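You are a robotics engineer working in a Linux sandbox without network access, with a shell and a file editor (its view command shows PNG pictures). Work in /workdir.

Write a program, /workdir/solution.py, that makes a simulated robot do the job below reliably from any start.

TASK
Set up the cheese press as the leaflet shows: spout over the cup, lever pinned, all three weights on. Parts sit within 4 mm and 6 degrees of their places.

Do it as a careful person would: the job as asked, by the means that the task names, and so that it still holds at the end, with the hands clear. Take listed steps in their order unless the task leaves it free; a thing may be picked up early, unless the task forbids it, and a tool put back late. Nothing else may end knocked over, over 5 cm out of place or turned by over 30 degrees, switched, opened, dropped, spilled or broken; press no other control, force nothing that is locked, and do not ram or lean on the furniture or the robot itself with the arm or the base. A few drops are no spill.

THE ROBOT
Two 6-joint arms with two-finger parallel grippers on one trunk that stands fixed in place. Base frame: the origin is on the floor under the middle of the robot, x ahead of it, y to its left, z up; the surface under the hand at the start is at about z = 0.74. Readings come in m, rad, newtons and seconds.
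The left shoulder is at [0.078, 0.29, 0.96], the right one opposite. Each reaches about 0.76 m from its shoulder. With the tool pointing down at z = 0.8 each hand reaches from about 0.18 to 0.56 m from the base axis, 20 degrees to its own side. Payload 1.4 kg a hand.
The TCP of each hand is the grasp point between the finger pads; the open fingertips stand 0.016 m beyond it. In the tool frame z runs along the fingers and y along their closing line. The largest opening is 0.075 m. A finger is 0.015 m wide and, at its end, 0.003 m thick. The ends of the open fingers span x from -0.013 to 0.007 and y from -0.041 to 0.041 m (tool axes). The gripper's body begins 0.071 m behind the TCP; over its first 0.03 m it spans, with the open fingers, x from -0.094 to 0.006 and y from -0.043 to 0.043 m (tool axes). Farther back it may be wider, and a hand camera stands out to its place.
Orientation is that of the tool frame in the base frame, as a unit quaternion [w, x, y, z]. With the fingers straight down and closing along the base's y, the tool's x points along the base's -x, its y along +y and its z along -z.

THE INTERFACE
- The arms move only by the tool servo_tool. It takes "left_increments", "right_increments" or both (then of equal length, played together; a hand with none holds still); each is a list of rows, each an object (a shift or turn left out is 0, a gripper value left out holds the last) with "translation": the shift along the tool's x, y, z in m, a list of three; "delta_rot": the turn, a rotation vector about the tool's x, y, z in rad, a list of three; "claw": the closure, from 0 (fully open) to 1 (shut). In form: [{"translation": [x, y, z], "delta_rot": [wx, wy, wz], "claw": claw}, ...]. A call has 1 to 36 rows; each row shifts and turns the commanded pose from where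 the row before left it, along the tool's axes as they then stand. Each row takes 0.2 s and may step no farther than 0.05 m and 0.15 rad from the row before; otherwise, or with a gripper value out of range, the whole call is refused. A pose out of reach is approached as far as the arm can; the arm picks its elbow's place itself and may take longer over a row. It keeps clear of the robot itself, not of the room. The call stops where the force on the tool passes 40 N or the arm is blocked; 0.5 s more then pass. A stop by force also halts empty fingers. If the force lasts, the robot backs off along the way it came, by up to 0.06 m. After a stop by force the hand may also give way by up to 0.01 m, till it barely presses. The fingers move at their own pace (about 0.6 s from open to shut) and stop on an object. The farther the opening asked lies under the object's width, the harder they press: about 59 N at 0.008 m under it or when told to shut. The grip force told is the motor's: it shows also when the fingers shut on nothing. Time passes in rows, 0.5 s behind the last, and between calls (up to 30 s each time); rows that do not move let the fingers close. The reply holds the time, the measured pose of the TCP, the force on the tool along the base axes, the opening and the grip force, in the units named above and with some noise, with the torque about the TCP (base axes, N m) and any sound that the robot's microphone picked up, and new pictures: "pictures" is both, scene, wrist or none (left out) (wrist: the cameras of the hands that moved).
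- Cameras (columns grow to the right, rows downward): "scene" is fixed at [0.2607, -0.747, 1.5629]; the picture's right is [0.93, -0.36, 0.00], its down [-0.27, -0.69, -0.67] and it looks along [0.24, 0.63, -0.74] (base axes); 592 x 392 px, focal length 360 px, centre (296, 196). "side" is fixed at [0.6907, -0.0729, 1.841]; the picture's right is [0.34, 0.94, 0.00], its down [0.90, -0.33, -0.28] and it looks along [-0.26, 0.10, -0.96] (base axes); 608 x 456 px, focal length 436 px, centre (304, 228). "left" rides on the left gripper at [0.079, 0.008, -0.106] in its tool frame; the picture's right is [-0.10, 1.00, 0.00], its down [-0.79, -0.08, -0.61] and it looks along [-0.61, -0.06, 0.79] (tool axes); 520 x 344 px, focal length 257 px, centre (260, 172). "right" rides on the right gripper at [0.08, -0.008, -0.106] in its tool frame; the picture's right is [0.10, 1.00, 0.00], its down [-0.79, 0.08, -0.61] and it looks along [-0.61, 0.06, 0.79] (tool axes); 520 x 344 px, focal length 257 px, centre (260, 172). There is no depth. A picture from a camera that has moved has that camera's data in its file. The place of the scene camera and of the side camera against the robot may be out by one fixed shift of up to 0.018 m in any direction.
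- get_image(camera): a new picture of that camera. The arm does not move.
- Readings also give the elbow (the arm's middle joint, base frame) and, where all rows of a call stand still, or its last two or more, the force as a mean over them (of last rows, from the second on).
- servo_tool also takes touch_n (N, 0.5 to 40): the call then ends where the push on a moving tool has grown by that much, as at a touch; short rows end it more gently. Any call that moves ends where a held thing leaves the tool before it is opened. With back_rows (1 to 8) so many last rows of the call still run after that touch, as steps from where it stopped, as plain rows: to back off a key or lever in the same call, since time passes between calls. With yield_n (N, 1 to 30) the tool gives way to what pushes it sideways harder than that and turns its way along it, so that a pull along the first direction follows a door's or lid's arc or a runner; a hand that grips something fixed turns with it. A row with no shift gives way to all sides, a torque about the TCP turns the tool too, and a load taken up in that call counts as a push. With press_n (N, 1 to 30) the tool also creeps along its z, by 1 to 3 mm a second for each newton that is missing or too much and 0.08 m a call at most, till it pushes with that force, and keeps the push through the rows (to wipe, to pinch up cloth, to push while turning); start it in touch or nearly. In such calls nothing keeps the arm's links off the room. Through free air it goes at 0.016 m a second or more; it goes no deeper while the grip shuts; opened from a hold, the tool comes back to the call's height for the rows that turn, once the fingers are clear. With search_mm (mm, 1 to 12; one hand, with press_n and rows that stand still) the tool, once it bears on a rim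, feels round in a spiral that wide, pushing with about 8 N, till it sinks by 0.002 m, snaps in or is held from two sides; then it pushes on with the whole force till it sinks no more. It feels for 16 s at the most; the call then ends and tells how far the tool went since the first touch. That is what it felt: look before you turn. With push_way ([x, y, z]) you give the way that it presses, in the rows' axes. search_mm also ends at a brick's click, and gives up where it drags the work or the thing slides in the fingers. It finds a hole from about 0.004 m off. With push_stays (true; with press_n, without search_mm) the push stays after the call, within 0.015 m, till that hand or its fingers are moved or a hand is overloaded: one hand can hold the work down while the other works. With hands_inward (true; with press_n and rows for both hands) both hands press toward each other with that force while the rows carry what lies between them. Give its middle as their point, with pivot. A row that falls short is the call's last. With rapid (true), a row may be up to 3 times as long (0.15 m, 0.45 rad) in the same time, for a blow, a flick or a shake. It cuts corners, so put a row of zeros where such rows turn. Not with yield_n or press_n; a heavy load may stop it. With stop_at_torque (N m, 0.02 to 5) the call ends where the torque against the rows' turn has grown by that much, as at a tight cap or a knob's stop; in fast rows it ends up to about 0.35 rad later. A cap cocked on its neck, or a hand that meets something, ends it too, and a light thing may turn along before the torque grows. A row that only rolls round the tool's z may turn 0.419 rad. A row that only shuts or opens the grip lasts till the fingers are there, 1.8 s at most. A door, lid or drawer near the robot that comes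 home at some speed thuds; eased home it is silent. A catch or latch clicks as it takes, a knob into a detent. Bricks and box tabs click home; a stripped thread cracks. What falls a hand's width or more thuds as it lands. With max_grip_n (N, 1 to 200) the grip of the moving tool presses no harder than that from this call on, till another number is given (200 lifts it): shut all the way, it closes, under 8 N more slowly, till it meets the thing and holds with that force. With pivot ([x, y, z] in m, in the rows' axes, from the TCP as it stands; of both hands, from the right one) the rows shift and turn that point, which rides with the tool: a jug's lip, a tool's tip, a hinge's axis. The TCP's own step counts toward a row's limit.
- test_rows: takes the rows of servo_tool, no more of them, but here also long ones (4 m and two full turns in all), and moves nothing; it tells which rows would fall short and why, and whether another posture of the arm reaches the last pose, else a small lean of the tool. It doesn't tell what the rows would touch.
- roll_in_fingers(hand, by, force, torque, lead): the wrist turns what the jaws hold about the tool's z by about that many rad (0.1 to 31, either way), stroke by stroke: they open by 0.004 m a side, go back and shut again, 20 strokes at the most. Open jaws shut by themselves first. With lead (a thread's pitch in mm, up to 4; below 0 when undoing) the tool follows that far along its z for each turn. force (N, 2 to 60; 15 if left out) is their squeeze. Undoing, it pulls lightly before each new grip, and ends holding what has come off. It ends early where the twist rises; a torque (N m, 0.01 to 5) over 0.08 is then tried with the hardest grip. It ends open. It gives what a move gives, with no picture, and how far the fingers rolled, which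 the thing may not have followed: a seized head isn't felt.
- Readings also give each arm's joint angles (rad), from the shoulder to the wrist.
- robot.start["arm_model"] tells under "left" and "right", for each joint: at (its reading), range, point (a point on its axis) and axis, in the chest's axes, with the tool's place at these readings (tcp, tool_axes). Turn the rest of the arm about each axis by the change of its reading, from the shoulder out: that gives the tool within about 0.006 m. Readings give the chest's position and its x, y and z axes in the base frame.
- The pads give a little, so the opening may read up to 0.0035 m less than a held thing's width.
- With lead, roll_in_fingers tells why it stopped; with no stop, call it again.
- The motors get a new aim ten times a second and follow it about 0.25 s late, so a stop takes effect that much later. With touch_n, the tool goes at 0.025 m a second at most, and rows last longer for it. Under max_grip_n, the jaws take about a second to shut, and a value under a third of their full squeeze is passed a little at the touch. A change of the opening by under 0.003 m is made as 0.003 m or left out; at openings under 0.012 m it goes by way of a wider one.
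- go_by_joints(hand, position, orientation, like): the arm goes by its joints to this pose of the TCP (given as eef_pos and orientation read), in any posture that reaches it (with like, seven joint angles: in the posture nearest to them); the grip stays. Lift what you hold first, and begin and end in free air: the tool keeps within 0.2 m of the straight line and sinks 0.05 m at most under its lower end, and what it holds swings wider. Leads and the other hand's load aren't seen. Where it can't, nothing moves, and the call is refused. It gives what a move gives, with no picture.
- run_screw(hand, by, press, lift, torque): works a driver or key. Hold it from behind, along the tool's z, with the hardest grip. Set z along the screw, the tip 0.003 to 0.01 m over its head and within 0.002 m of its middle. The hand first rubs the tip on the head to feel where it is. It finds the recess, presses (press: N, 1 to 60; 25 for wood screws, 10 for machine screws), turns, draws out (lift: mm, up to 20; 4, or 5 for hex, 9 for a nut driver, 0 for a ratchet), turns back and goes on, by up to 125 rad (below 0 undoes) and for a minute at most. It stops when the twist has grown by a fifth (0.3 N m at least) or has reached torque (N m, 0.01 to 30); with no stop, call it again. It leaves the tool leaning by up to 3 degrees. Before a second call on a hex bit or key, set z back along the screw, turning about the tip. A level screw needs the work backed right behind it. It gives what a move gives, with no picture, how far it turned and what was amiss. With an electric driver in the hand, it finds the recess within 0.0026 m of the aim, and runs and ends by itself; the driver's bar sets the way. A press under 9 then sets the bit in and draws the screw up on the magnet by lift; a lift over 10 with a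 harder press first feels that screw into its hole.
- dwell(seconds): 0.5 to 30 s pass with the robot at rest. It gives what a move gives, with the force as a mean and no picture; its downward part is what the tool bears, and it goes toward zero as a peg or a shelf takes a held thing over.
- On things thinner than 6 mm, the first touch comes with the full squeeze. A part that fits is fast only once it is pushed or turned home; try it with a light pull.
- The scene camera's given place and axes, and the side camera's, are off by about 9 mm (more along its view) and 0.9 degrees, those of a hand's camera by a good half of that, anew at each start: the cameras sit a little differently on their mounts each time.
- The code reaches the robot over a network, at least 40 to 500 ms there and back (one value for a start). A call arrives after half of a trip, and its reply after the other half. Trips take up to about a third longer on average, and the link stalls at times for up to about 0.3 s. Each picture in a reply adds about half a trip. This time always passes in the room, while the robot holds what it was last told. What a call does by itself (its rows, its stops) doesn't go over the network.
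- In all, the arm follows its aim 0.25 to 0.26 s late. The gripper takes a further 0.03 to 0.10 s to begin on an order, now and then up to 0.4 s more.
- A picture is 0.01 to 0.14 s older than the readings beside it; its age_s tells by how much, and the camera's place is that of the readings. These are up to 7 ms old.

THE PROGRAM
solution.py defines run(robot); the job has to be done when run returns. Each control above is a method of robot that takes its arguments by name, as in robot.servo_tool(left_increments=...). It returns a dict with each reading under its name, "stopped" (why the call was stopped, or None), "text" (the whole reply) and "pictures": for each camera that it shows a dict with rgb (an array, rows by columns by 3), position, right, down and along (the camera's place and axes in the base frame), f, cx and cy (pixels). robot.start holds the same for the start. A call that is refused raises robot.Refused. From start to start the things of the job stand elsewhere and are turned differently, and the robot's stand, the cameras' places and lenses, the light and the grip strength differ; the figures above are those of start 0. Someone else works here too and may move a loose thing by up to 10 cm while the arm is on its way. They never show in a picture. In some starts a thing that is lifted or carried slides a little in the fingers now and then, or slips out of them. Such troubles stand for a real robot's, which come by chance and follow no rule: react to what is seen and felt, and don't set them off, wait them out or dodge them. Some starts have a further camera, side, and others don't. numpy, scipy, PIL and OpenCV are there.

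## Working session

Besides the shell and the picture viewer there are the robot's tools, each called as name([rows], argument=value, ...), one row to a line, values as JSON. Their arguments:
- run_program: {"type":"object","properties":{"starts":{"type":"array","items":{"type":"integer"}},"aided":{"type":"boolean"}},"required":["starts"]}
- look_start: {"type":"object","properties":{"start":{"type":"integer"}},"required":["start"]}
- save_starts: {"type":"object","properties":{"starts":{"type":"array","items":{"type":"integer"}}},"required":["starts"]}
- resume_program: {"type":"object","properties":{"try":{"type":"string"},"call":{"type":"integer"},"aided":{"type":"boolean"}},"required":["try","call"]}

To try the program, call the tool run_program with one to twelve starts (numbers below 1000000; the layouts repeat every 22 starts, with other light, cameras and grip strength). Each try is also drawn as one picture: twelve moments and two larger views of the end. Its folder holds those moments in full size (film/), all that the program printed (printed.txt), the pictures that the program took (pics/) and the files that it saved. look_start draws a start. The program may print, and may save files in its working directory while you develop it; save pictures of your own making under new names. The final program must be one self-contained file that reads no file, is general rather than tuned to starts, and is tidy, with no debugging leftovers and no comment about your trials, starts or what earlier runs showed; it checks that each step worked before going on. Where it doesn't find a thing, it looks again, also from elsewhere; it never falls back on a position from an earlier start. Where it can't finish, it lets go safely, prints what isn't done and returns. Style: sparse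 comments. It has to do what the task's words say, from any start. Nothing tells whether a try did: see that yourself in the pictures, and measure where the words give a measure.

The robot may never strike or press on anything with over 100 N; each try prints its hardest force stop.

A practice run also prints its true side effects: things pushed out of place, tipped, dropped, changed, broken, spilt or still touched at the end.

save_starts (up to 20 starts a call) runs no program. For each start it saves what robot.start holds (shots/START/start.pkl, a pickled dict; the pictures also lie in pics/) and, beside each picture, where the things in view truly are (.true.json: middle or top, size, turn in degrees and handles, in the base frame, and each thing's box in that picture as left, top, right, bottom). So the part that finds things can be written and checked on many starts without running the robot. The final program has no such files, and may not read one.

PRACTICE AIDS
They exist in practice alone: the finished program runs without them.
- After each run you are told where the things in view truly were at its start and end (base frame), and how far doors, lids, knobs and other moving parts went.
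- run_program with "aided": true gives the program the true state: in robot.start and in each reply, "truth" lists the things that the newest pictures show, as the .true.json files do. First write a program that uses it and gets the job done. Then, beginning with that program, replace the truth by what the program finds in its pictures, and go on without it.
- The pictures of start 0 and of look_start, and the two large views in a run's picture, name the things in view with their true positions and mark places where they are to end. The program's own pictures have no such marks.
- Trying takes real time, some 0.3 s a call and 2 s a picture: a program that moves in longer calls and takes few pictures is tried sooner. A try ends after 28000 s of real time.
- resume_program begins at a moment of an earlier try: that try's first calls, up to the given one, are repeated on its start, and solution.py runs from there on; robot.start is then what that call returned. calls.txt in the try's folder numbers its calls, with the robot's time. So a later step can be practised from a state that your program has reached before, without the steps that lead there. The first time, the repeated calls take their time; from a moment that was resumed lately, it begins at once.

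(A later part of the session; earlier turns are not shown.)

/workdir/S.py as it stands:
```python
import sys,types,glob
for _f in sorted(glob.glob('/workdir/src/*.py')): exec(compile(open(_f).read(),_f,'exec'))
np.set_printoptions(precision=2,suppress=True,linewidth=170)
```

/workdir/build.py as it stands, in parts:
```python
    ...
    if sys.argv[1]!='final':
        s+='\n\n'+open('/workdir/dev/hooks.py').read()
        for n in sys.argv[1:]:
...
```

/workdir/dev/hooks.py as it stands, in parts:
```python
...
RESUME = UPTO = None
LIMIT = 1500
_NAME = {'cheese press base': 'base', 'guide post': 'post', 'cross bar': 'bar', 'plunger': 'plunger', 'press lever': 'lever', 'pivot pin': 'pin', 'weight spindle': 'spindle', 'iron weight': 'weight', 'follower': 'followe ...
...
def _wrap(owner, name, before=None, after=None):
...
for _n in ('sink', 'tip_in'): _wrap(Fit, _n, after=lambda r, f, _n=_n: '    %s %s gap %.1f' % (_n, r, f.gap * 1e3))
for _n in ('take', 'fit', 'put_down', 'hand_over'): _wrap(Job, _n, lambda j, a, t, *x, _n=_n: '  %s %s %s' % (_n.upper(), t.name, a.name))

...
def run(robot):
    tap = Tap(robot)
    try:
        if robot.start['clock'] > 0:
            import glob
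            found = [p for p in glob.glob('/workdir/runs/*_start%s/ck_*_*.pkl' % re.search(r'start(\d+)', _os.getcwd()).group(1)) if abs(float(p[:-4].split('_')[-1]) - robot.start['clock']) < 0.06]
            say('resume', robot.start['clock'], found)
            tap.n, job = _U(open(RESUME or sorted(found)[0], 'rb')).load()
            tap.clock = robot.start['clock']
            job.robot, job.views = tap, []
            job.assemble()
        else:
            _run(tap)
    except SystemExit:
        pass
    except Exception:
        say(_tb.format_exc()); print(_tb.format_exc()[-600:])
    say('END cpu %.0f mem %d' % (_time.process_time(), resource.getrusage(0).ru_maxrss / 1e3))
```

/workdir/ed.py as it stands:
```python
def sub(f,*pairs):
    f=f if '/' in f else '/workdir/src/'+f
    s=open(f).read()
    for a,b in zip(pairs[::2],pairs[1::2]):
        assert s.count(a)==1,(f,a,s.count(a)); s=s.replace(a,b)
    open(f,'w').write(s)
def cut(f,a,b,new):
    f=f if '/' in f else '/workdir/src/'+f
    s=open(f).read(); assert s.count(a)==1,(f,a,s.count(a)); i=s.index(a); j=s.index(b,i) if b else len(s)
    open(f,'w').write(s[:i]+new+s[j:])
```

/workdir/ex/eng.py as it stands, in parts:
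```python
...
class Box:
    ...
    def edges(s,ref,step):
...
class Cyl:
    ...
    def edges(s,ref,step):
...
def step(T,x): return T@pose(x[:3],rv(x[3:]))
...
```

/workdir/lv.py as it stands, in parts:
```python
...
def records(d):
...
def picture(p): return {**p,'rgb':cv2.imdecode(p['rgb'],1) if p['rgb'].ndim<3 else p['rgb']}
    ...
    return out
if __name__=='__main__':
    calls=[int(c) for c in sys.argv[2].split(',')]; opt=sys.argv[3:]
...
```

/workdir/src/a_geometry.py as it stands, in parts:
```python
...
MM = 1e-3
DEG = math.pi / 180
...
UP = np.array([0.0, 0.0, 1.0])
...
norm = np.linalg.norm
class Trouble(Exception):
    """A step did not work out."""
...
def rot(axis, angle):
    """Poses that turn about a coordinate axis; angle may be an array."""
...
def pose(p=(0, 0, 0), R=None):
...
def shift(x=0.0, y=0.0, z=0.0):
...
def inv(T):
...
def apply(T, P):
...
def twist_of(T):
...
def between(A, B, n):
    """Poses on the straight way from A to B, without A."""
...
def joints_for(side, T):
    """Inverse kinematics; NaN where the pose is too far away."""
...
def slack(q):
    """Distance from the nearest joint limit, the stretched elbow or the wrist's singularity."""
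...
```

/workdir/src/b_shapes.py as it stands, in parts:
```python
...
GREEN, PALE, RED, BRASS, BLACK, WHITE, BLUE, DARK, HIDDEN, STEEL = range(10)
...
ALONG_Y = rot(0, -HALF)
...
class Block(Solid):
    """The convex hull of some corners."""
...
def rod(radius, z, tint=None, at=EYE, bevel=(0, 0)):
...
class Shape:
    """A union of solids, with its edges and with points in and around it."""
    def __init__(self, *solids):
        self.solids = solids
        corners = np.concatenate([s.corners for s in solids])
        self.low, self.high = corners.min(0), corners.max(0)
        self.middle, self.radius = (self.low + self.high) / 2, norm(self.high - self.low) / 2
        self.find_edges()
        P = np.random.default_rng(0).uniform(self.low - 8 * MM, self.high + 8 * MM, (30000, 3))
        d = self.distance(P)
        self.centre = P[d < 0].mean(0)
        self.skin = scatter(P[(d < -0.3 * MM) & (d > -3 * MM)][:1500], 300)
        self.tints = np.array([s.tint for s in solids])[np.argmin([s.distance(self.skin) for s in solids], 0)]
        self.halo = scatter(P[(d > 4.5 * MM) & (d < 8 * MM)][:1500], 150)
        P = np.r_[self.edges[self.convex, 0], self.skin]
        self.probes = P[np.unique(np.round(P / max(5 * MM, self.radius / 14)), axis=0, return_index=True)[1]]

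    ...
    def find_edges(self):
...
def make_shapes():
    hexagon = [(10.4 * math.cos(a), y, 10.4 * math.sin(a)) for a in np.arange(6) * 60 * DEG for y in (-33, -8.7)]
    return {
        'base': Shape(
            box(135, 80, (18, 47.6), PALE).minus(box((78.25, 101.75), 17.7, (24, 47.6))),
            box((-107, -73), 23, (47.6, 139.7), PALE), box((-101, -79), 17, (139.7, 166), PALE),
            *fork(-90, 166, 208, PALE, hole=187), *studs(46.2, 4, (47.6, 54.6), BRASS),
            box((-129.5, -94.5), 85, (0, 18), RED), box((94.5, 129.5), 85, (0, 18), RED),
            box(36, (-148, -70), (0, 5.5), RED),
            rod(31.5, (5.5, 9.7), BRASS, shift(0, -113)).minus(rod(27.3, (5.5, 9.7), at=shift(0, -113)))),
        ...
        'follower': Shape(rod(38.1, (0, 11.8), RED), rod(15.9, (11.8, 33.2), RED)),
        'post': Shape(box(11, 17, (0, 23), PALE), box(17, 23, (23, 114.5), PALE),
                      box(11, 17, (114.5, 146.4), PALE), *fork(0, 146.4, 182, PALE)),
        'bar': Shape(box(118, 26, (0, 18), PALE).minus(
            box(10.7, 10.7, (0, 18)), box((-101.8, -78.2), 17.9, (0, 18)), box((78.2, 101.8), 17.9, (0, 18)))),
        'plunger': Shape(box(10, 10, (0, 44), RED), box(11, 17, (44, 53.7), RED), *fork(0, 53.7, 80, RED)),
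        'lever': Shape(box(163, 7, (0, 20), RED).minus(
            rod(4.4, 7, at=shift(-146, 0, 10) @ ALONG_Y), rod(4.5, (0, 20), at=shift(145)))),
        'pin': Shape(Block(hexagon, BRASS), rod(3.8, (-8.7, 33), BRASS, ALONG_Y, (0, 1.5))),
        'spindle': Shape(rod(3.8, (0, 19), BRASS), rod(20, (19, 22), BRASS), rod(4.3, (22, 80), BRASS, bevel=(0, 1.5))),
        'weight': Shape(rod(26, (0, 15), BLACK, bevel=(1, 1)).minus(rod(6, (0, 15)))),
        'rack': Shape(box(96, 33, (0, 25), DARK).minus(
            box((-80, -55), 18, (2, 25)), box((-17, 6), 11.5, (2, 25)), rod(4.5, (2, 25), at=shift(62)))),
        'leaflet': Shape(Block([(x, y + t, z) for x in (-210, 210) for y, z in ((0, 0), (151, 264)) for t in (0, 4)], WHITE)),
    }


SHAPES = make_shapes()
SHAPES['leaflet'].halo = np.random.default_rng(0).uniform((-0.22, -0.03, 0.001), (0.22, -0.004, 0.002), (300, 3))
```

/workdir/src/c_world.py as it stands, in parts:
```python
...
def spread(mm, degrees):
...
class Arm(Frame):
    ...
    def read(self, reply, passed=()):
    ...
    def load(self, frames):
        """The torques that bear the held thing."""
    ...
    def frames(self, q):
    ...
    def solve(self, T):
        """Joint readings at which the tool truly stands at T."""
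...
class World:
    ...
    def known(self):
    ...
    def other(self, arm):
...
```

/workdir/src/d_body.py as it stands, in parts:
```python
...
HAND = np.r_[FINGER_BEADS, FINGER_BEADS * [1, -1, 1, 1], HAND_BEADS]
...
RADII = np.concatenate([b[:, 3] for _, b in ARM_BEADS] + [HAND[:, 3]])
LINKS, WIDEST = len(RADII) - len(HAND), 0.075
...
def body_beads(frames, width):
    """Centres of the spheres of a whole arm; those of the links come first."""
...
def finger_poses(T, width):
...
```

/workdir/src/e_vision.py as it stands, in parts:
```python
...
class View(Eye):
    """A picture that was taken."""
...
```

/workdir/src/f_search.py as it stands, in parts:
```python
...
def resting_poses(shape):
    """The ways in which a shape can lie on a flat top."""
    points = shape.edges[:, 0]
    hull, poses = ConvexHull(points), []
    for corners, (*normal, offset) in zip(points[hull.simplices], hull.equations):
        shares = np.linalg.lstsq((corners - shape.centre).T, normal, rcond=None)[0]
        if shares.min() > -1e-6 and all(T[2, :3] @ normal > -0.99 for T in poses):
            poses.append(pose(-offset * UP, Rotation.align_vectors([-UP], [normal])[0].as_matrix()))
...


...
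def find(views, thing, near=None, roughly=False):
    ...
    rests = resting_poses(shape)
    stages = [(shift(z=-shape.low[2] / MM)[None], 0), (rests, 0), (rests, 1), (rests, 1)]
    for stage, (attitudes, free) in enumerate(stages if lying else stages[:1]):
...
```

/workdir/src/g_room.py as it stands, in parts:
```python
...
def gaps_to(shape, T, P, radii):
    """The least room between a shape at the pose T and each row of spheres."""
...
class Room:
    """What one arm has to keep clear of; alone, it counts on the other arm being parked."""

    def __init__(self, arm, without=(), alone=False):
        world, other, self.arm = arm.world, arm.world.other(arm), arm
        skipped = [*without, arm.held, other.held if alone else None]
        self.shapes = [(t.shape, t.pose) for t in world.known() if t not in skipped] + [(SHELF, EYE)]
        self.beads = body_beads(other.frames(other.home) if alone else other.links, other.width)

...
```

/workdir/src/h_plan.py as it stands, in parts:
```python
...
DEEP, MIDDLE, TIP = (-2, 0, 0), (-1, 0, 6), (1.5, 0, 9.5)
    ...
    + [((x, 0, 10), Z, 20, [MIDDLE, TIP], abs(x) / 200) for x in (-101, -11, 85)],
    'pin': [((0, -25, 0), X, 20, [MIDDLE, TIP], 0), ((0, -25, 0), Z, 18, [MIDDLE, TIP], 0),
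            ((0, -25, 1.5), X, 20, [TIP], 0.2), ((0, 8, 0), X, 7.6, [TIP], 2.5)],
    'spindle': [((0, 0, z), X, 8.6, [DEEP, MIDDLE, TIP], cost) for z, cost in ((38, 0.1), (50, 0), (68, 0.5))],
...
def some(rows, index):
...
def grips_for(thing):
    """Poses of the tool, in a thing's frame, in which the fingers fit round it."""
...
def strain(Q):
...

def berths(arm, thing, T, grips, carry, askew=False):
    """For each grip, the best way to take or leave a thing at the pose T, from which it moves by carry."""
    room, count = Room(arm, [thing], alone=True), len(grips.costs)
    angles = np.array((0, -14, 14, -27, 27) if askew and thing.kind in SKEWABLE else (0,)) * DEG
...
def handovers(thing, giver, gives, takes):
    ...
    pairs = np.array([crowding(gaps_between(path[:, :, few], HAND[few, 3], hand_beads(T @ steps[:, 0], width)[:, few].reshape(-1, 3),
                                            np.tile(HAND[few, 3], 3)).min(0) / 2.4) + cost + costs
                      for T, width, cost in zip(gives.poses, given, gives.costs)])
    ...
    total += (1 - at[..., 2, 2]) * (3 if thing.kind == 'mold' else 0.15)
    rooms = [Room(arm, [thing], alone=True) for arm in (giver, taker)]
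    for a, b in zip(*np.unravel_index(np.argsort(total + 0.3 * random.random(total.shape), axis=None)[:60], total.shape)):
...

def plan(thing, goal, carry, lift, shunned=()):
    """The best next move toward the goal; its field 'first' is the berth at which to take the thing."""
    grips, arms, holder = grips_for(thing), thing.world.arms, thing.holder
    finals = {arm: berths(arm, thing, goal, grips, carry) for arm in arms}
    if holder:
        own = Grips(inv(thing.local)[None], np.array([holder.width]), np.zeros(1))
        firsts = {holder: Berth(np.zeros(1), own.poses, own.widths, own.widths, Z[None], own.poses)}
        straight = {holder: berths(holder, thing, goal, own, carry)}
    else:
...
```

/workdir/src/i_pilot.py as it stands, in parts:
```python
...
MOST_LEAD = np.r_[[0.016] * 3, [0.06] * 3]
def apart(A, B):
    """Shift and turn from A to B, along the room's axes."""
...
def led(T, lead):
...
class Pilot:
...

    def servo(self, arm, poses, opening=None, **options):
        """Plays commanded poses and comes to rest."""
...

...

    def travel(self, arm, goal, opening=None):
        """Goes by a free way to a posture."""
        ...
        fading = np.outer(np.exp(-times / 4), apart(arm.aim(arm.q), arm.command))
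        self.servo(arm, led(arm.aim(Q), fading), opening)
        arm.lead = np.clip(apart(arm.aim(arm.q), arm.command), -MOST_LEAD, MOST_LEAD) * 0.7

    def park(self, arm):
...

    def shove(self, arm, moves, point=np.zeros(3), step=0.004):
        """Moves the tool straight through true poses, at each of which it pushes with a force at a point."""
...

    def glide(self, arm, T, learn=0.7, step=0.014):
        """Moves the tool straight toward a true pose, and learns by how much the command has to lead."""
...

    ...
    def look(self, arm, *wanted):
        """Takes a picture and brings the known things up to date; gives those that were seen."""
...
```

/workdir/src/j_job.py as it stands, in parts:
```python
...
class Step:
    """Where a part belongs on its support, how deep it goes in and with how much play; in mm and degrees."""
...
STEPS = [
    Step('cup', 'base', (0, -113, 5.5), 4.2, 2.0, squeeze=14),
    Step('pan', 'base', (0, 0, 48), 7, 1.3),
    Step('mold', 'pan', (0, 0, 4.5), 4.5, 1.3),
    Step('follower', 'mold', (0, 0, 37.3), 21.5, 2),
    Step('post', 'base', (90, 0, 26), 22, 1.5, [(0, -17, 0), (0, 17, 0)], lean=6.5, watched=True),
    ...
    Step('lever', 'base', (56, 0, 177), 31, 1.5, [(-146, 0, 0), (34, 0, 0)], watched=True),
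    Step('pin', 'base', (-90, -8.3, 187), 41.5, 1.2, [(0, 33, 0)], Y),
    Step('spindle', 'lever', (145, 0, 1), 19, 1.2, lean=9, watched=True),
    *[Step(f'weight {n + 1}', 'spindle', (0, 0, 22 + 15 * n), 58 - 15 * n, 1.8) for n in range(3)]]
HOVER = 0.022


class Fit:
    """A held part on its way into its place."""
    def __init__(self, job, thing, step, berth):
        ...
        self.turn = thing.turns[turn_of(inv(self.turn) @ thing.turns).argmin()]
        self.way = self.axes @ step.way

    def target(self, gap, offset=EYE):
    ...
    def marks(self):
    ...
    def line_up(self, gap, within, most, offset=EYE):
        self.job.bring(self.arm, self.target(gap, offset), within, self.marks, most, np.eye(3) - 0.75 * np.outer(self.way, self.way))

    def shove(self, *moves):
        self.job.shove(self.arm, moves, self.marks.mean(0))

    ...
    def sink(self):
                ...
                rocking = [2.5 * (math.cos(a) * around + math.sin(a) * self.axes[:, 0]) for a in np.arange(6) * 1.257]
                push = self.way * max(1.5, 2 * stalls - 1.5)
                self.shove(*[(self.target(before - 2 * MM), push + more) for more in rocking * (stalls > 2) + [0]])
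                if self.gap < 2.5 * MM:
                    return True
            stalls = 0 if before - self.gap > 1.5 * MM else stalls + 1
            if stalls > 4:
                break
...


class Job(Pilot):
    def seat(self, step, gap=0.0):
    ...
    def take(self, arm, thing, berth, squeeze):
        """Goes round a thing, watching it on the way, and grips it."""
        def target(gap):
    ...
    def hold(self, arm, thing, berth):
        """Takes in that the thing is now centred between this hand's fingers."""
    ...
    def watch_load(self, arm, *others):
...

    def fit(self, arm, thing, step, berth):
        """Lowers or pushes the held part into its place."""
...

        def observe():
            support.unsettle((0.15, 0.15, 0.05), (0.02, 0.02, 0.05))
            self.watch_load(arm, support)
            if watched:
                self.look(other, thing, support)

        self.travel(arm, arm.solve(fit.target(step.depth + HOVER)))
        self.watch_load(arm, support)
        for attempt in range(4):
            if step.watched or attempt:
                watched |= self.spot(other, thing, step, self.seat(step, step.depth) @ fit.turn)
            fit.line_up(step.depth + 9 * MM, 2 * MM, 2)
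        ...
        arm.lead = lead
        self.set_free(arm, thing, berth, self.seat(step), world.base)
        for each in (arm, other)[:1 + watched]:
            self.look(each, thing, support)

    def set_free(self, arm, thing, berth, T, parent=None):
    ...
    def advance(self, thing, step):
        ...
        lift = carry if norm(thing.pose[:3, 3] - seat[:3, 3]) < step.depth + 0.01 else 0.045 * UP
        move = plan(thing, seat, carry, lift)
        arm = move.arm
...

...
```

View /workdir/v/lv.png

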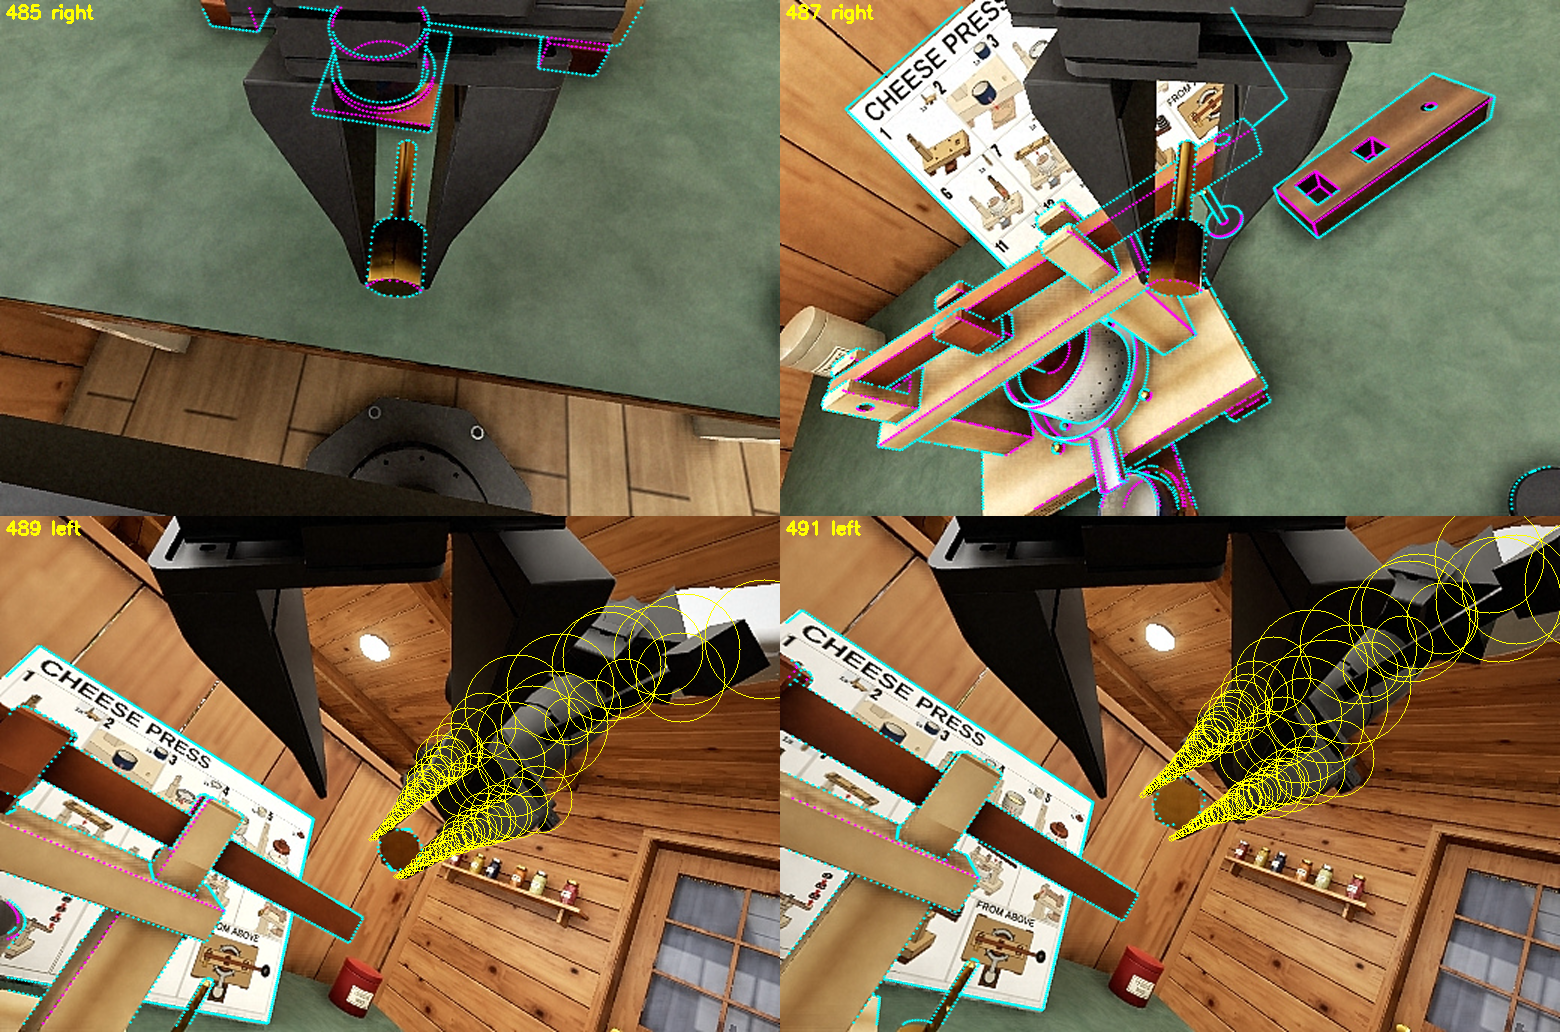

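```bash
cd /workdir; export OMP_NUM_THREADS=1 OPENBLAS_NUM_THREADS=1; python lv.py 010_start0 478,480,485,491,538,545 raw s=3.4 c=3 crop=200,70,340,230
```

```text
(no output)
```

View /workdir/v/lv.png

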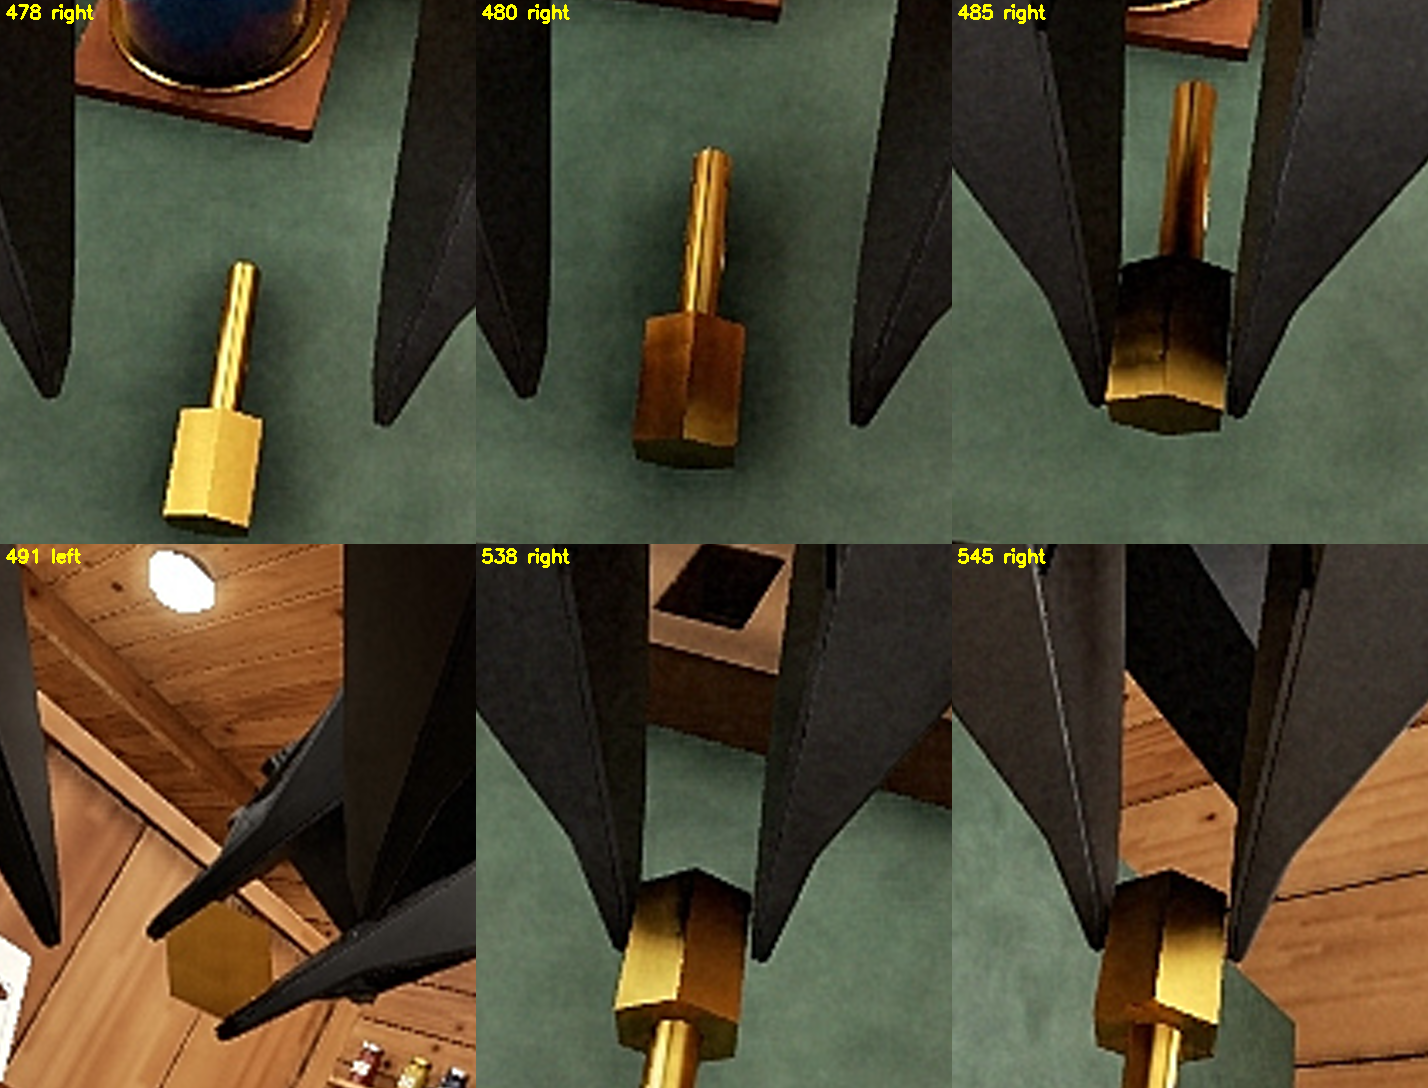

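```bash
cd /workdir; export OMP_NUM_THREADS=1 OPENBLAS_NUM_THREADS=1; python - <<'E'
s=open('lv.py').read()
s=s.replace("if __name__=='__main__':",'''def views_at(d,calls):
    """(view, poses, truth) for each call, with a world of its own"""
    out=[];width={};start=None
    for r in records(d):
        if r[1]=='start': start=r[3] if r[3].get('pictures') and len(r[3]['pictures'])>2 else next(records('009_start0'))[3]
        if r[1]=='servo_tool': width={n:r[3][n+'_width'] for n in ('left','right')}
        if r[0] in calls and r[1]=='get_image': p=picture(r[3]['pictures'][r[2]['camera']]); tr=r[3].get('truth')
        if r[0] in calls and r[1]=='look':
            w=World(start); st=r[3]; k=int(r[2]=='right'); a=w.arms[k]; a.lens=p['f'],np.array([p['cx'],p['cy']])-.5,a.lens[2]
            v=View(w,a,p); v.pose=st['cam']; v.beads=st['beads'][1-k]; v.fingers=finger_poses(st['tools'][k],width[r[2]]); v.call=r[0]
            for n,T in st['things'].items(): w.things[n].local=T; w.things[n].known=True
            out.append((v,w,tr))
    return out
if __name__=='__main__':''')
open('lv.py','w').write(s)
E
cat > t_pin.py <<'E'
from lv import *
vs=views_at('010_start0',[478,480,485,487,538,545])
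def shape(R,y0,y1,r,tip,b,ph=30):
    return Shape(Block([(R*math.cos(a),y,R*math.sin(a)) for a in (np.arange(6)*60+ph)*DEG for y in (y0,y1)],BRASS),rod(r,(y1,tip),BRASS,ALONG_Y,(0,b)))
def score(p,keep=False):
    sh=shape(*p);o=[]
    for v,w,_ in vs:
        t=w.things['pin'];t.shape=sh
        T,s=max((fit([v],t,t.pose,spread(c,c),600) for c in (1.5,4)),key=lambda f:f[1]);o.append(s)
        if keep:t.local=T
    return np.array(o)
p=[10.4,-33,-8.7,3.8,33,1.5]; print(score(p+[0])); print(score(p,True)); print(score(p,True))
for i,vals in ((0,(9.6,10,10.4,10.8,11.2)),(2,(-10,-9,-8,-7)),(3,(3.5,3.75,4,4.25)),(4,(31.5,33,34.5)),(5,(.5,1,1.5,2))):
    r=[score(p[:i]+[x]+p[i+1:]).mean() for x in vals];p[i]=vals[int(np.argmax(r))];print(i,vals,np.round(r,3))
for r in records('010_start0'):
    if r[0]==478 and r[1]=='get_image': print([t for t in r[3]['truth'] if 'pin' in t['name']])
E
python t_pin.py
```

```text
[0.73 0.57 0.75 0.74 0.7  0.65]
[0.85 0.72 0.85 0.82 0.77 0.85]
[0.85 0.74 0.85 0.82 0.77 0.85]
0 (9.6, 10, 10.4, 10.8, 11.2) [0.7  0.79 0.82 0.83 0.8 ]
2 (-10, -9, -8, -7) [0.77 0.82 0.8  0.77]
3 (3.5, 3.75, 4, 4.25) [0.78 0.81 0.82 0.75]
4 (31.5, 33, 34.5) [0.79 0.8  0.77]
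5 (0.5, 1, 1.5, 2) [0.81 0.81 0.82 0.82]
[{'name': 'pivot pin', 'centre': [0.259, 0.057, 0.749], 'size': [0.021, 0.066, 0.018], 'yaw': -86.0, 'tilt': 0, 'foot_top_z': [0.74, 0.758]}, {'name': 'weight spindle', 'centre': [0.568, -0.108, 0.78], 'size': [0.04, 0.039, 0.08], 'yaw': 150.0, 'tilt': 0, 'foot_top_z': [0.74, 0.82]}]
```

```bash
cd /workdir; export OMP_NUM_THREADS=1 OPENBLAS_NUM_THREADS=1; python - <<'E'
from ed import *
sub('b_shapes.py',"[(10.4 * math.cos(a), y, 10.4 * math.sin(a)) for a in np.arange(6) * 60 * DEG for y in (-33, -8.7)]","[(10.6 * math.sin(a), y, 10.6 * math.cos(a)) for a in np.arange(6) * 60 * DEG for y in (-33, -9)]",
"rod(3.8, (-8.7, 33), BRASS, ALONG_Y, (0, 1.5))","rod(3.9, (-9, 33), BRASS, ALONG_Y, (0, 1.5))",
"        self.find_edges()\n","        self.upright = pose(-self.low[2] * UP)\n        self.find_edges()\n",
"SHAPES = make_shapes()\n","SHAPES = make_shapes()\nSHAPES['pin'].upright = shift(z=9)\n")
sub('f_search.py',"    points = shape.edges[:, 0]\n","    if shape is SHAPES['pin']:\n        return shape.upright @ rot(1, np.arange(6) * 60 * DEG)\n    points = shape.edges[:, 0]\n",
"(shift(z=-shape.low[2] / MM)[None], 0)","(shape.upright[None], 0)")
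sub('g_room.py','''alone, it counts on the other arm being parked."""''','''beside is a posture in which to imagine the other arm."""''',"without=(), alone=False):","without=(), beside=None):",
"other.held if alone else None]","None if beside is None else other.held]","other.frames(other.home) if alone else other.links","other.links if beside is None else other.frames(beside)")
sub('h_plan.py',"def berths(arm, thing, T, grips, carry, askew=False):","def berths(arm, thing, T, grips, carry, askew=False, room=None):",
"room, count = Room(arm, [thing], alone=True), len(grips.costs)","room, count = room or Room(arm, [thing], arm.world.other(arm).home), len(grips.costs)",
"Room(arm, [thing], alone=True) for arm in (giver, taker)","Room(arm, [thing], world.other(arm).home) for arm in (giver, taker)",
"np.tile(HAND[few, 3], 3)).min(0) / 2.4) + cost","np.tile(HAND[few, 3], 3)).min(0) / 1.7 - 6 * MM) + cost",
"""    'pin': [((0, -25, 0), X, 20, [MIDDLE, TIP], 0), ((0, -25, 0), Z, 18, [MIDDLE, TIP], 0),
            ((0, -25, 1.5), X, 20, [TIP], 0.2), ((0, 8, 0), X, 7.6, [TIP], 2.5)],""",
"""    'pin': [((0, -23, 0), X, 20, [MIDDLE, TIP], 0), ((0, -23, 1.5), X, 20, [TIP], 0.2), ((0, 12, 0), X, 7.8, [TIP], 2.5)],""",
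"def plan(thing, goal, carry, lift, shunned=()):","def plan(thing, goal, carry, lift, fitters, shunned=()):",
"    finals = {arm: berths(arm, thing, goal, grips, carry) for arm in arms}\n","""
    def at_goal(arm, grips):
        return berths(arm, thing, goal if arm in fitters else shift(z=9000), grips, carry)

    finals = {arm: at_goal(arm, grips) for arm in arms}
""","{holder: berths(holder, thing, goal, own, carry)}","{holder: at_goal(holder, own)}")
cut('i_pilot.py','    def servo(','    def travel','''    def servo(self, paths, opening=None, **options):
        """Plays the commanded poses of one arm or both, and comes to rest."""
        paths, rows = {arm: np.concatenate([[arm.command], poses]) for arm, poses in paths.items()}, {}
        for arm, poses in paths.items():
            rows[arm] = [{'translation': t[:3].tolist(), 'delta_rot': t[3:].tolist()}
                         for t in twist_of(inv(poses[:-1]) @ poses[1:])] + [{}]
            if opening is not None:
                rows[arm][0]['claw'] = float(np.clip(1 - opening / WIDEST, 0, 1))
        for part in np.array_split(np.arange(len(poses)), 1 + (len(poses) - 1) // 36):
            reply = self.robot.servo_tool(**{arm.name + '_increments': [rows[arm][i] for i in part] for arm in rows}, **options)
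            fault = reply['stopped'] or any('reach' in key for key in reply) and 'out of reach'
            for arm, poses in paths.items():
                arm.read(reply, joints_for(arm.side, poses[part]))
                arm.command = poses[min(part[-1] + 1, len(poses) - 1)]
                if fault:
                    arm.command, arm.lead = arm.reading, np.zeros(6)
            if fault:
                raise Trouble(fault)

    def grip(self, arm, opening, **options):
        self.servo({arm: [arm.command]}, opening, **options)

''')
sub('i_pilot.py',"""        self.servo(arm, led(arm.aim(Q), fading), opening)
        arm.lead = np.clip(apart(arm.aim(arm.q), arm.command), -MOST_LEAD, MOST_LEAD) * 0.7
""","""        self.servo({arm: led(arm.aim(Q), fading)}, opening)
        lag = apart(arm.aim(arm.q), arm.command)
        arm.lead = 0.7 * lag
        if (np.abs(lag) > 0.8 * MOST_LEAD).any():
            arm.command, arm.lead = arm.aim(arm.q), np.zeros(6)
""")
cut('i_pilot.py','    def shove(','    def glide','''    def shove(self, arm, moves, point=np.zeros(3), step=0.004, brace=None):
        """Moves the tool straight through true poses, at each of which it pushes with a force at a point.

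        The arm given as brace pushes back as hard."""
        paths = {each: [each.command] for each in (arm, brace) if each}
        for T, force in moves:
            q = arm.solve(T)
            if slack(q) < -0.04:
                raise Trouble('out of reach')
            aims = {arm: led(arm.aim(q, force, point), arm.lead)}
            if brace:
                back = brace.aim(brace.q, -force, apply(inv(brace.tool) @ arm.tool, point))
                aims[brace] = back @ inv(brace.aim(brace.q)) @ brace.command
            change = norm(np.reshape([apart(paths[each][-1], aims[each]) for each in aims], (-1, 2, 3)), axis=2)
            for each, aim in aims.items():
                paths[each] += list(between(paths[each][-1], aim, 1 + int((change / (step, 0.06)).max())))
        self.servo({each: poses[1:] for each, poses in paths.items()})

''')
sub('j_job.py',"        self.way = self.axes @ step.way\n","        self.way, self.brace = self.axes @ step.way, None\n",
"self.job.shove(self.arm, moves, self.marks.mean(0))","self.job.shove(self.arm, moves, self.marks.mean(0), brace=self.brace)",
"""                self.shove(*[(self.target(before - 2 * MM), push + more) for more in rocking * (stalls > 2) + [0]])
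""","""                self.shove(*[(self.target(before - 2 * MM), push + more) for more in rocking * (stalls > 2) + [0]])
                self.shove((self.target(self.gap - MM), 0 * push))
""",
"push = self.way * max(1.5, 2 * stalls - 1.5)","push = self.way * (max(1.5, 2 * stalls - 1.5) if not self.brace else 3 * stalls)",
"if stalls > 4:","if stalls > 4 + 2 * bool(self.brace):",
"""            self.watch_load(arm, support)
            if watched:
                self.look(other, thing, support)
""","""            self.watch_load(arm, support, *[other.held] * bool(other.held))
            if watched:
                self.look(other, thing, support, *[other.held] * bool(other.held))
""","""        for attempt in range(4):
            if step.watched or attempt:
""","""        if thing.kind == 'pin':
            berth_of_lever, fit.brace, watched = self.grip_lever(other, arm.solve(fit.target(0))), other, True
        for attempt in range(4):
            if fit.brace:
                for _ in range(2):
                    observe()
                    Fit(self, other.held, LEVER, berth_of_lever).line_up(0, 0.6 * MM, 4, holes=True)
            elif step.watched or attempt:
""","""        self.set_free(arm, thing, berth, self.seat(step), world.base)
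""","""        if fit.brace:
            self.set_free(other, other.held, berth_of_lever, other.held.pose, world.base)
        self.set_free(arm, thing, berth, self.seat(step), world.base)
""","    def fit(self, arm, thing, step, berth):",'''    def grip_lever(self, arm, beside):
        """Takes hold of the lever in its forks, near the pin but clear of the hand that brings it."""
        lever = self.world.things['lever']
        grips = grips_for(lever)
        fits = berths(arm, lever, lever.pose, grips, 0.01 * UP, room=Room(arm, [lever], beside))
        cost = fits.cost + 6 * np.abs(fits.grip[:, 0, 3] + 0.1)
        if np.isinf(cost.min()):
            raise Trouble('the lever cannot be held')
        berth = some(fits, cost.argmin())
        self.take(arm, lever, berth, 200)
        self.hold(arm, lever, berth)
        return berth

    def fit(self, arm, thing, step, berth):''',
"move = plan(thing, seat, carry, lift)","move = plan(thing, seat, carry, lift, [world.left] if thing.kind == 'pin' else world.arms)",
"HOVER = 0.022\n","HOVER = 0.022\nLEVER = Step('lever', 'base', (56, 0, 177), 0, 0, [(-146, 0, 10)])\n",
"(-90, -8.3, 187), 41.5","(-90, -8, 187), 42",", 4, holes=True)",", 4)",
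"np.eye(3) - 0.75 * np.outer(self.way, self.way))","np.eye(3) - 0.75 * bool(gap) * np.outer(self.way, self.way))")
sub('/workdir/dev/hooks.py',"for _n in ('take',","_wrap(Job, 'grip_lever', after=lambda b, j, a, q: '  LEVER held at %s' % (b.grip[:3, 3] * 1e3))\nfor _n in ('take',")
E
python build.py dev LIMIT=800 UPTO=9; cat t_plan.py; ls runs/010_start0/ck*; head -3 runs/010_start0/calls.txt; grep -n -E '^ *(441|475) ' runs/010_start0/calls.txt | cut -c1-100; tail -1 runs/010_start0/calls.txt | cut -c1-100
```

```text
2251 lines
from dv import *
import tl,sys,os
ALL=os.environ.get('ALL')
def world_of(s):
    w=World(tl.start(s));tp=true_poses(tl.truth(s))
    for k,(T,tilt) in tp.items():
        if tilt:
            rests=resting_poses(SHAPES[k]);r=rests[np.argmin(np.abs(rests[:,2,2]))];c=apply(T,SHAPES[k].middle)
            T=pose((c[0],c[1],TABLE))@rot(2,np.arctan2(T[1,2],T[0,2])-np.arctan2(r[1,2],r[0,2]))@r;T[:2,3]-=apply(T,SHAPES[k].middle)[:2]-c[:2]
        if k in w.things: w.things[k].reset(T,spread(.5,.1));w.things[k].known=True
    b=w.base.pose;l=w.things['leaflet'];l.reset(pose((b[0,3]+.245,b[1,3],TABLE))@rot(2,-HALF),spread(1,1));l.known=True
    class Tp:
        def beyond(s,P): return np.maximum(np.abs(P[...,1])-.62,.2-P[...,0])
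    w.top=Tp()
    for a in w.arms: a.q=a.home;a.refresh()
    return w
def desc(arm,T):
    q=arm.solve(T);return '%s%.0f'%(arm.name[0].upper(),np.arccos(-T[2,2])/DEG)
if __name__=='__main__':
  for s in map(int,sys.argv[1:]):
    w=world_of(s);j=Job.__new__(Job);j.world=w;out=[f'L{s} base {w.base.pose[:2,3]}']
    for st in STEPS:
        t=w.things[st.name];t0=time.time();txt='';bad=False
        if not t.known: out.append(st.name+' unknown');t.known=True;t.reset(j.seat(st),spread(.1,.1));continue
        for k in range(6):
            seat=j.seat(st);carry=-(seat[:3,:3]@st.way)*(st.depth+HOVER)
            try: m=plan(t,seat,carry,.045*UP)
            except Trouble as e: txt+=' FAIL';bad=True;break
            a=m.arm
            def put(a,T,wd): a.q=a.solve(T);a.width=wd;a.refresh();a.q=a.solve(T);a.refresh()
            if not t.holder:
                txt+=' %s(%.1f)'%(desc(a,t.pose@m.first.grip),m.cost);put(a,t.pose@m.first.grip,m.first.width);t.reset(inv(m.first.held),spread(.1,.1),a);a.held=t;txt+='~'*int(turn_of(inv(m.first.held)@m.first.grip)/.2)
            elif m.kind=='relay':
                txt+=' RELAY';t.reset(m.at@m.berth.grip@t.local,spread(.1,.1));a.held=None
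            elif m.kind=='handover':
                txt+=' HAND';b=w.other(a);put(b,m.at@m.second.grip,m.second.width);t.reset(inv(m.second.grip),spread(.1,.1),b);a.held=None;b.held=t
            else:
                txt+='>%s(%.1f)'%(desc(a,seat@m.berth.grip),m.cost);break
        for a in w.arms: a.held=None;a.q=a.home;a.width=.075;a.refresh()
        t.reset(j.seat(st),spread(.1,.1))
        if ALL or bad or txt.count('(')>2 or m.cost>3 or txt.count('HAND')>(st.name in('bar','lever')) or '~' in txt: out.append(st.name[:3]+txt)
    print(' | '.join(out))
runs/010_start0/ck_408_572.10.pkl
runs/010_start0/ck_441_626.60.pkl
runs/010_start0/ck_475_671.60.pkl
1 3.6 s servo_tool
2 6.0 s servo_tool
3 6.1 s get_image
441:441 626.6 s get_image
475:475 671.9 s get_image
572 882.5 s servo_tool
```

```bash
cd /workdir; export OMP_NUM_THREADS=1 OPENBLAS_NUM_THREADS=1; sed -i "s/robot.start\['clock'\]) < 0.06/robot.start['clock']) < 0.9/; s/            tap.clock = robot.start\['clock'\]/            tap.clock = robot.start['clock']; exec(PATCH)/; s/^LIMIT = 1500/LIMIT, PATCH = 1500, ''/" dev/hooks.py; python build.py dev LIMIT=830 UPTO=9 PATCH='"p=job.world.things[\"pin\"];p.local=p.local@rot(1,30*DEG)"'; sed -i 's/m=plan(t,seat,carry,.045\*UP)/m=plan(t,seat,carry,.045*UP,[w.left] if t.kind=="pin" else w.arms)/' t_plan.py; (timeout 1500 python t_plan.py $(seq 0 21) > v/plan.txt 2>&1 &)
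```

```text
2253 lines
```

resume_program(try="010_start0", call=475, aided=true)

```text
start 0: the program ran to its end; ended at 672 s after 0 calls; force stops 0; side effects: none; picture: runs/011_start0/film.png
truly, at the start (base frame, m): cheese press base middle [0.456, 0.08, 0.844], turned -93.0 degrees; whey cup middle [0.269, 0.141, 0.757], turned 34.0 degrees; drip pan middle [0.362, 0.351, 0.75], turned -96.0 degrees; curd mold middle [0.565, 0.394, 0.77], turned -19.0 degrees; follower middle [0.263, -0.025, 0.757], turned -35.0 degrees; guide post middle [0.659, -0.431, 0.831], turned -35.0 degrees; cross bar middle [0.355, -0.249, 0.749], turned -84.0 degrees; plunger middle [0.581, -0.417, 0.78], turned 13.0 degrees; press lever middle [0.431, -0.242, 0.75], turned -86.0 degrees; pivot pin middle [0.259, 0.057, 0.749], turned -86.0 degrees; weight spindle middle [0.568, -0.108, 0.78], turned 150.0 degrees; iron weight middle [0.252, -0.152, 0.748], turned -16.0 degrees; iron weight middle [0.267, -0.25, 0.748], turned -92.0 degrees; iron weight middle [0.281, -0.43, 0.748], turned -65.0 degrees
truly, at the end (base frame, m): cheese press base middle [0.456, 0.08, 0.844], turned -93.0 degrees; whey cup middle [0.373, 0.085, 0.763], turned 60.0 degrees; drip pan middle [0.469, 0.078, 0.798], turned -93.0 degrees; curd mold middle [0.489, 0.077, 0.822], turned -57.0 degrees; follower middle [0.49, 0.076, 0.847], turned -6.0 degrees; guide post middle [0.482, -0.012, 0.857], turned 87.0 degrees; cross bar middle [0.487, 0.078, 0.889], turned -93.0 degrees; plunger middle [0.487, 0.078, 0.904], turned 87.0 degrees; press lever middle [0.429, -0.245, 0.75], turned -85.0 degrees; pivot pin middle [0.259, 0.057, 0.749], turned -86.0 degrees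; weight spindle middle [0.568, -0.108, 0.78], turned 150.0 degrees; iron weight middle [0.252, -0.152, 0.748], turned -16.0 degrees; iron weight middle [0.267, -0.25, 0.748], turned -92.0 degrees; iron weight middle [0.281, -0.43, 0.748], turned -65.0 degrees; leaflet middle [0.776, -0.06, 0.873], turned -86.0 degrees
Not done: pin
```

```bash
cd /workdir; head -5 runs/011_start0/log.txt | cut -c1-200; cat v/plan.txt | cut -c1-260
```

```text
   0    0.0 resume 672.2 ['/workdir/runs/010_start0/ck_475_671.60.pkl']
 475  672.2 STEP pin
 475  672.2   TROUBLE pin: no way to grip it
 475  672.2   TROUBLE pin: no way to grip it
 475  672.2   TROUBLE pin: no way to grip it
L0 base [0.49 0.08] | pin L15(7.0) RELAY L45(2.5)>L45(2.2)
L1 base [0.56 0.13]
L2 base [0.61 0.02]
L3 base [0.53 0.16]
L4 base [0.53 0.06] | pos R60(1.8)~>R60(0.4) | pin L0(5.0) RELAY L45(2.6)>L45(2.2) | spi R34(4.1) RELAY R11(0.0)>R60(0.0)
L5 base [ 0.49 -0.02] | plu L60(3.3)~~>L60(0.0) | pin R45(4.9) RELAY L45(2.5)>L45(2.2)
L6 base [0.57 0.05] | pos R75(3.8)~>R75(1.8) | pin R15(4.8) RELAY L45(2.5)>L45(2.2) | wei FAIL
L7 base [0.55 0.12] | pin L0(4.7) RELAY L45(2.5)>L45(2.2) | spi R39(4.6) RELAY R11(0.0)>R60(0.0)
L8 base [0.5  0.13] | wei R15(6.3) RELAY L45(1.0)>L45(0.5)
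L9 base [0.51 0.1 ] | lev R0(3.7) RELAY L45(1.4)>L45(0.2) | pin L15(5.3) RELAY L45(2.6)>L45(2.2) | spi R34(4.0) RELAY R11(0.0)>R60(0.0)
L10 base [0.56 0.14] | plu R0(2.1) RELAY L60(0.1)>L60(0.0) | pin R0(4.8) RELAY L45(2.5)>L45(2.2)
L11 base [0.54 0.06] | pin L30(3.7)>L30(3.0)
L12 base [0.58 0.13] | plu R45(2.1) RELAY L60(0.1)>L60(0.0) | pin L30(3.6)>L30(3.0)
L13 base [ 0.64 -0.01] | pan L0(5.6) RELAY L45(2.3)>L45(1.5) | plu FAIL | lev R20(7.6)~ HAND>L90(1.0) | pin R15(4.8) RELAY L45(2.5)>L45(2.2)
L14 base [ 0.53 -0.03] | pin R0(4.8) RELAY L45(2.5)>L45(2.2)
L15 base [0.59 0.14] | pan L0(5.6) RELAY L15(2.2)>L15(1.5) | pos R90(2.1)~>R90(0.2) | pin L0(5.0) RELAY L45(2.6)>L45(2.2)
L16 base [ 0.64 -0.  ] | pos FAIL | plu R45(2.1) RELAY L60(0.1)>L60(0.0) | lev R30(6.9) HAND>L90(4.4)
L17 base [0.51 0.09] | bar L45(4.4)>L45(3.0) | pin L0(4.7) RELAY L45(2.5)>L45(2.2)
L18 base [0.59 0.14] | plu R60(2.2) RELAY L60(0.1)>L60(0.0) | pin R15(4.9) RELAY L45(2.5)>L45(2.2)
L19 base [ 0.48 -0.04] | pin L0(5.0) RELAY L45(2.6)>L45(2.2)
L20 base [0.62 0.15] | plu L60(2.9)~>L60(0.0)
L21 base [0.54 0.01]
```

```bash
cd /workdir; export OMP_NUM_THREADS=1 OPENBLAS_NUM_THREADS=1; cat >> lv.py <<'E'
def checkpoint(path):
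    import S as M
    class U(pickle.Unpickler):
        def persistent_load(s,i): return getattr(M,i[1:]) if i[0]=='c' else SHAPES[i[1:]] if i[0]=='s' else None
    return U(open(glob.glob('/workdir/runs/'+path)[0],'rb')).load()[1]
E
cat > t_x.py <<'E'
from lv import *
j=checkpoint('010_start0/ck_475*');w=j.world;p=w.things['pin'];st=STEPS[8];print(p.pose)
p.local=p.local@rot(1,30*DEG);print(p.pose)
g=grips_for(p);seat=j.seat(st);carry=-(seat[:3,:3]@st.way)*(st.depth+HOVER)
for a in w.arms:
    f=berths(a,p,seat,g,carry);s=berths(a,p,p.pose,g,.045*UP,True)
    print(a.name,len(g.costs),np.sort(f.cost)[:12],np.sort(s.cost)[:12])
    for k in np.argsort(f.cost+g.costs)[:4]:
        q=a.solve(seat@f.grip[k]);P=body_beads(a.frames(q),.032);print(f.grip[k][:3,3]*1e3,f.grip[k][:3,2],strain(q),{t.name:round(gaps_to(t.shape,t.pose,P,RADII)*1e3,1) for t in w.known() if gaps_to(t.shape,t.pose,P,RADII)<.014})
E
python t_x.py
```

```text
[[ 0.12  0.99 -0.    0.26]
 [-0.99  0.12 -0.    0.05]
 [-0.    0.    1.    0.75]
 [ 0.    0.    0.    1.  ]]
[[ 0.1   0.99  0.06  0.26]
 [-0.86  0.12 -0.5   0.05]
 [-0.5   0.    0.87  0.75]
 [ 0.    0.    0.    1.  ]]
left 114 [0.88 0.88 0.88 1.03 1.05 1.07 2.36 2.36 2.36 2.39 2.98 2.98] [inf inf inf inf inf inf inf inf inf inf inf inf]
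[ -0.   -30.48   6.05] [ 0.    0.87 -0.5 ] 0.0034090225767582634 {'base': np.float64(3.8), 'lever': np.float64(11.5)}
[ -0.   -30.48   4.55] [ 0.    0.87 -0.5 ] 0.003409222834447541 {'base': np.float64(3.8), 'lever': np.float64(11.5)}
[ -0.   -30.48   7.55] [ 0.    0.87 -0.5 ] 0.0034088223576536755 {'base': np.float64(3.8), 'lever': np.float64(11.5)}
[ -0.   -31.79   3.91] [ 0.    0.97 -0.26] 0.004014980126248254 {'base': np.float64(4.3), 'lever': np.float64(13.4)}
right 114 [0.7  0.7  0.7  0.99 1.12 1.14 1.14 1.21 1.23 1.23 1.29 1.3 ] [inf inf inf inf inf inf inf inf inf inf inf inf]
[ -0.   -31.79   3.91] [ 0.    0.97 -0.26] 0.06326467369155689 {'base': np.float64(5.3)}
[ -0.   -31.79   5.41] [ 0.    0.97 -0.26] 0.06324443099373683 {'base': np.float64(5.3)}
[ -0.   -31.79   2.41] [ 0.    0.97 -0.26] 0.06328492440307892 {'base': np.float64(5.3)}
[ -0.   -29.05   0.59] [ 0.    0.97 -0.26] 0.05851301233655534 {'base': np.float64(4.6), 'lever': np.float64(11.7)}
```

```bash
cd /workdir; export OMP_NUM_THREADS=1 OPENBLAS_NUM_THREADS=1; python build.py dev LIMIT=860 UPTO=9
```

```text
2251 lines
```

resume_program(try="010_start0", call=441, aided=true)

```text
start 0: the program ran to its end; ended at 690 s after 41 calls; force stops 0; side effects: press pin is still touched; picture: runs/012_start0/film.png
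truly, at the start (base frame, m): cheese press base middle [0.456, 0.08, 0.844], turned -93.0 degrees; whey cup middle [0.269, 0.141, 0.757], turned 34.0 degrees; drip pan middle [0.362, 0.351, 0.75], turned -96.0 degrees; curd mold middle [0.565, 0.394, 0.77], turned -19.0 degrees; follower middle [0.263, -0.025, 0.757], turned -35.0 degrees; guide post middle [0.659, -0.431, 0.831], turned -35.0 degrees; cross bar middle [0.355, -0.249, 0.749], turned -84.0 degrees; plunger middle [0.581, -0.417, 0.78], turned 13.0 degrees; press lever middle [0.431, -0.242, 0.75], turned -86.0 degrees; pivot pin middle [0.259, 0.057, 0.749], turned -86.0 degrees; weight spindle middle [0.568, -0.108, 0.78], turned 150.0 degrees; iron weight middle [0.252, -0.152, 0.748], turned -16.0 degrees; iron weight middle [0.267, -0.25, 0.748], turned -92.0 degrees; iron weight middle [0.281, -0.43, 0.748], turned -65.0 degrees
truly, at the end (base frame, m): cheese press base middle [0.456, 0.08, 0.844], turned -93.0 degrees; whey cup middle [0.373, 0.085, 0.763], turned 60.0 degrees; drip pan middle [0.469, 0.078, 0.798], turned -93.0 degrees; curd mold middle [0.489, 0.077, 0.822], turned -57.0 degrees; follower middle [0.49, 0.077, 0.847], turned -6.0 degrees; guide post middle [0.482, -0.012, 0.857], turned 87.0 degrees; cross bar middle [0.487, 0.078, 0.889], turned -93.0 degrees; plunger middle [0.487, 0.078, 0.904], turned 87.0 degrees; press lever middle [0.484, 0.023, 0.925], turned -93.0 degrees; pivot pin middle [0.257, 0.059, 0.789], turned -87.0 degrees; weight spindle middle [0.568, -0.108, 0.78], turned 150.0 degrees; iron weight middle [0.252, -0.152, 0.748], turned -16.0 degrees; iron weight middle [0.267, -0.25, 0.748], turned -92.0 degrees; iron weight middle [0.281, -0.43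, 0.748], turned -65.0 degrees
Not done: pin
```

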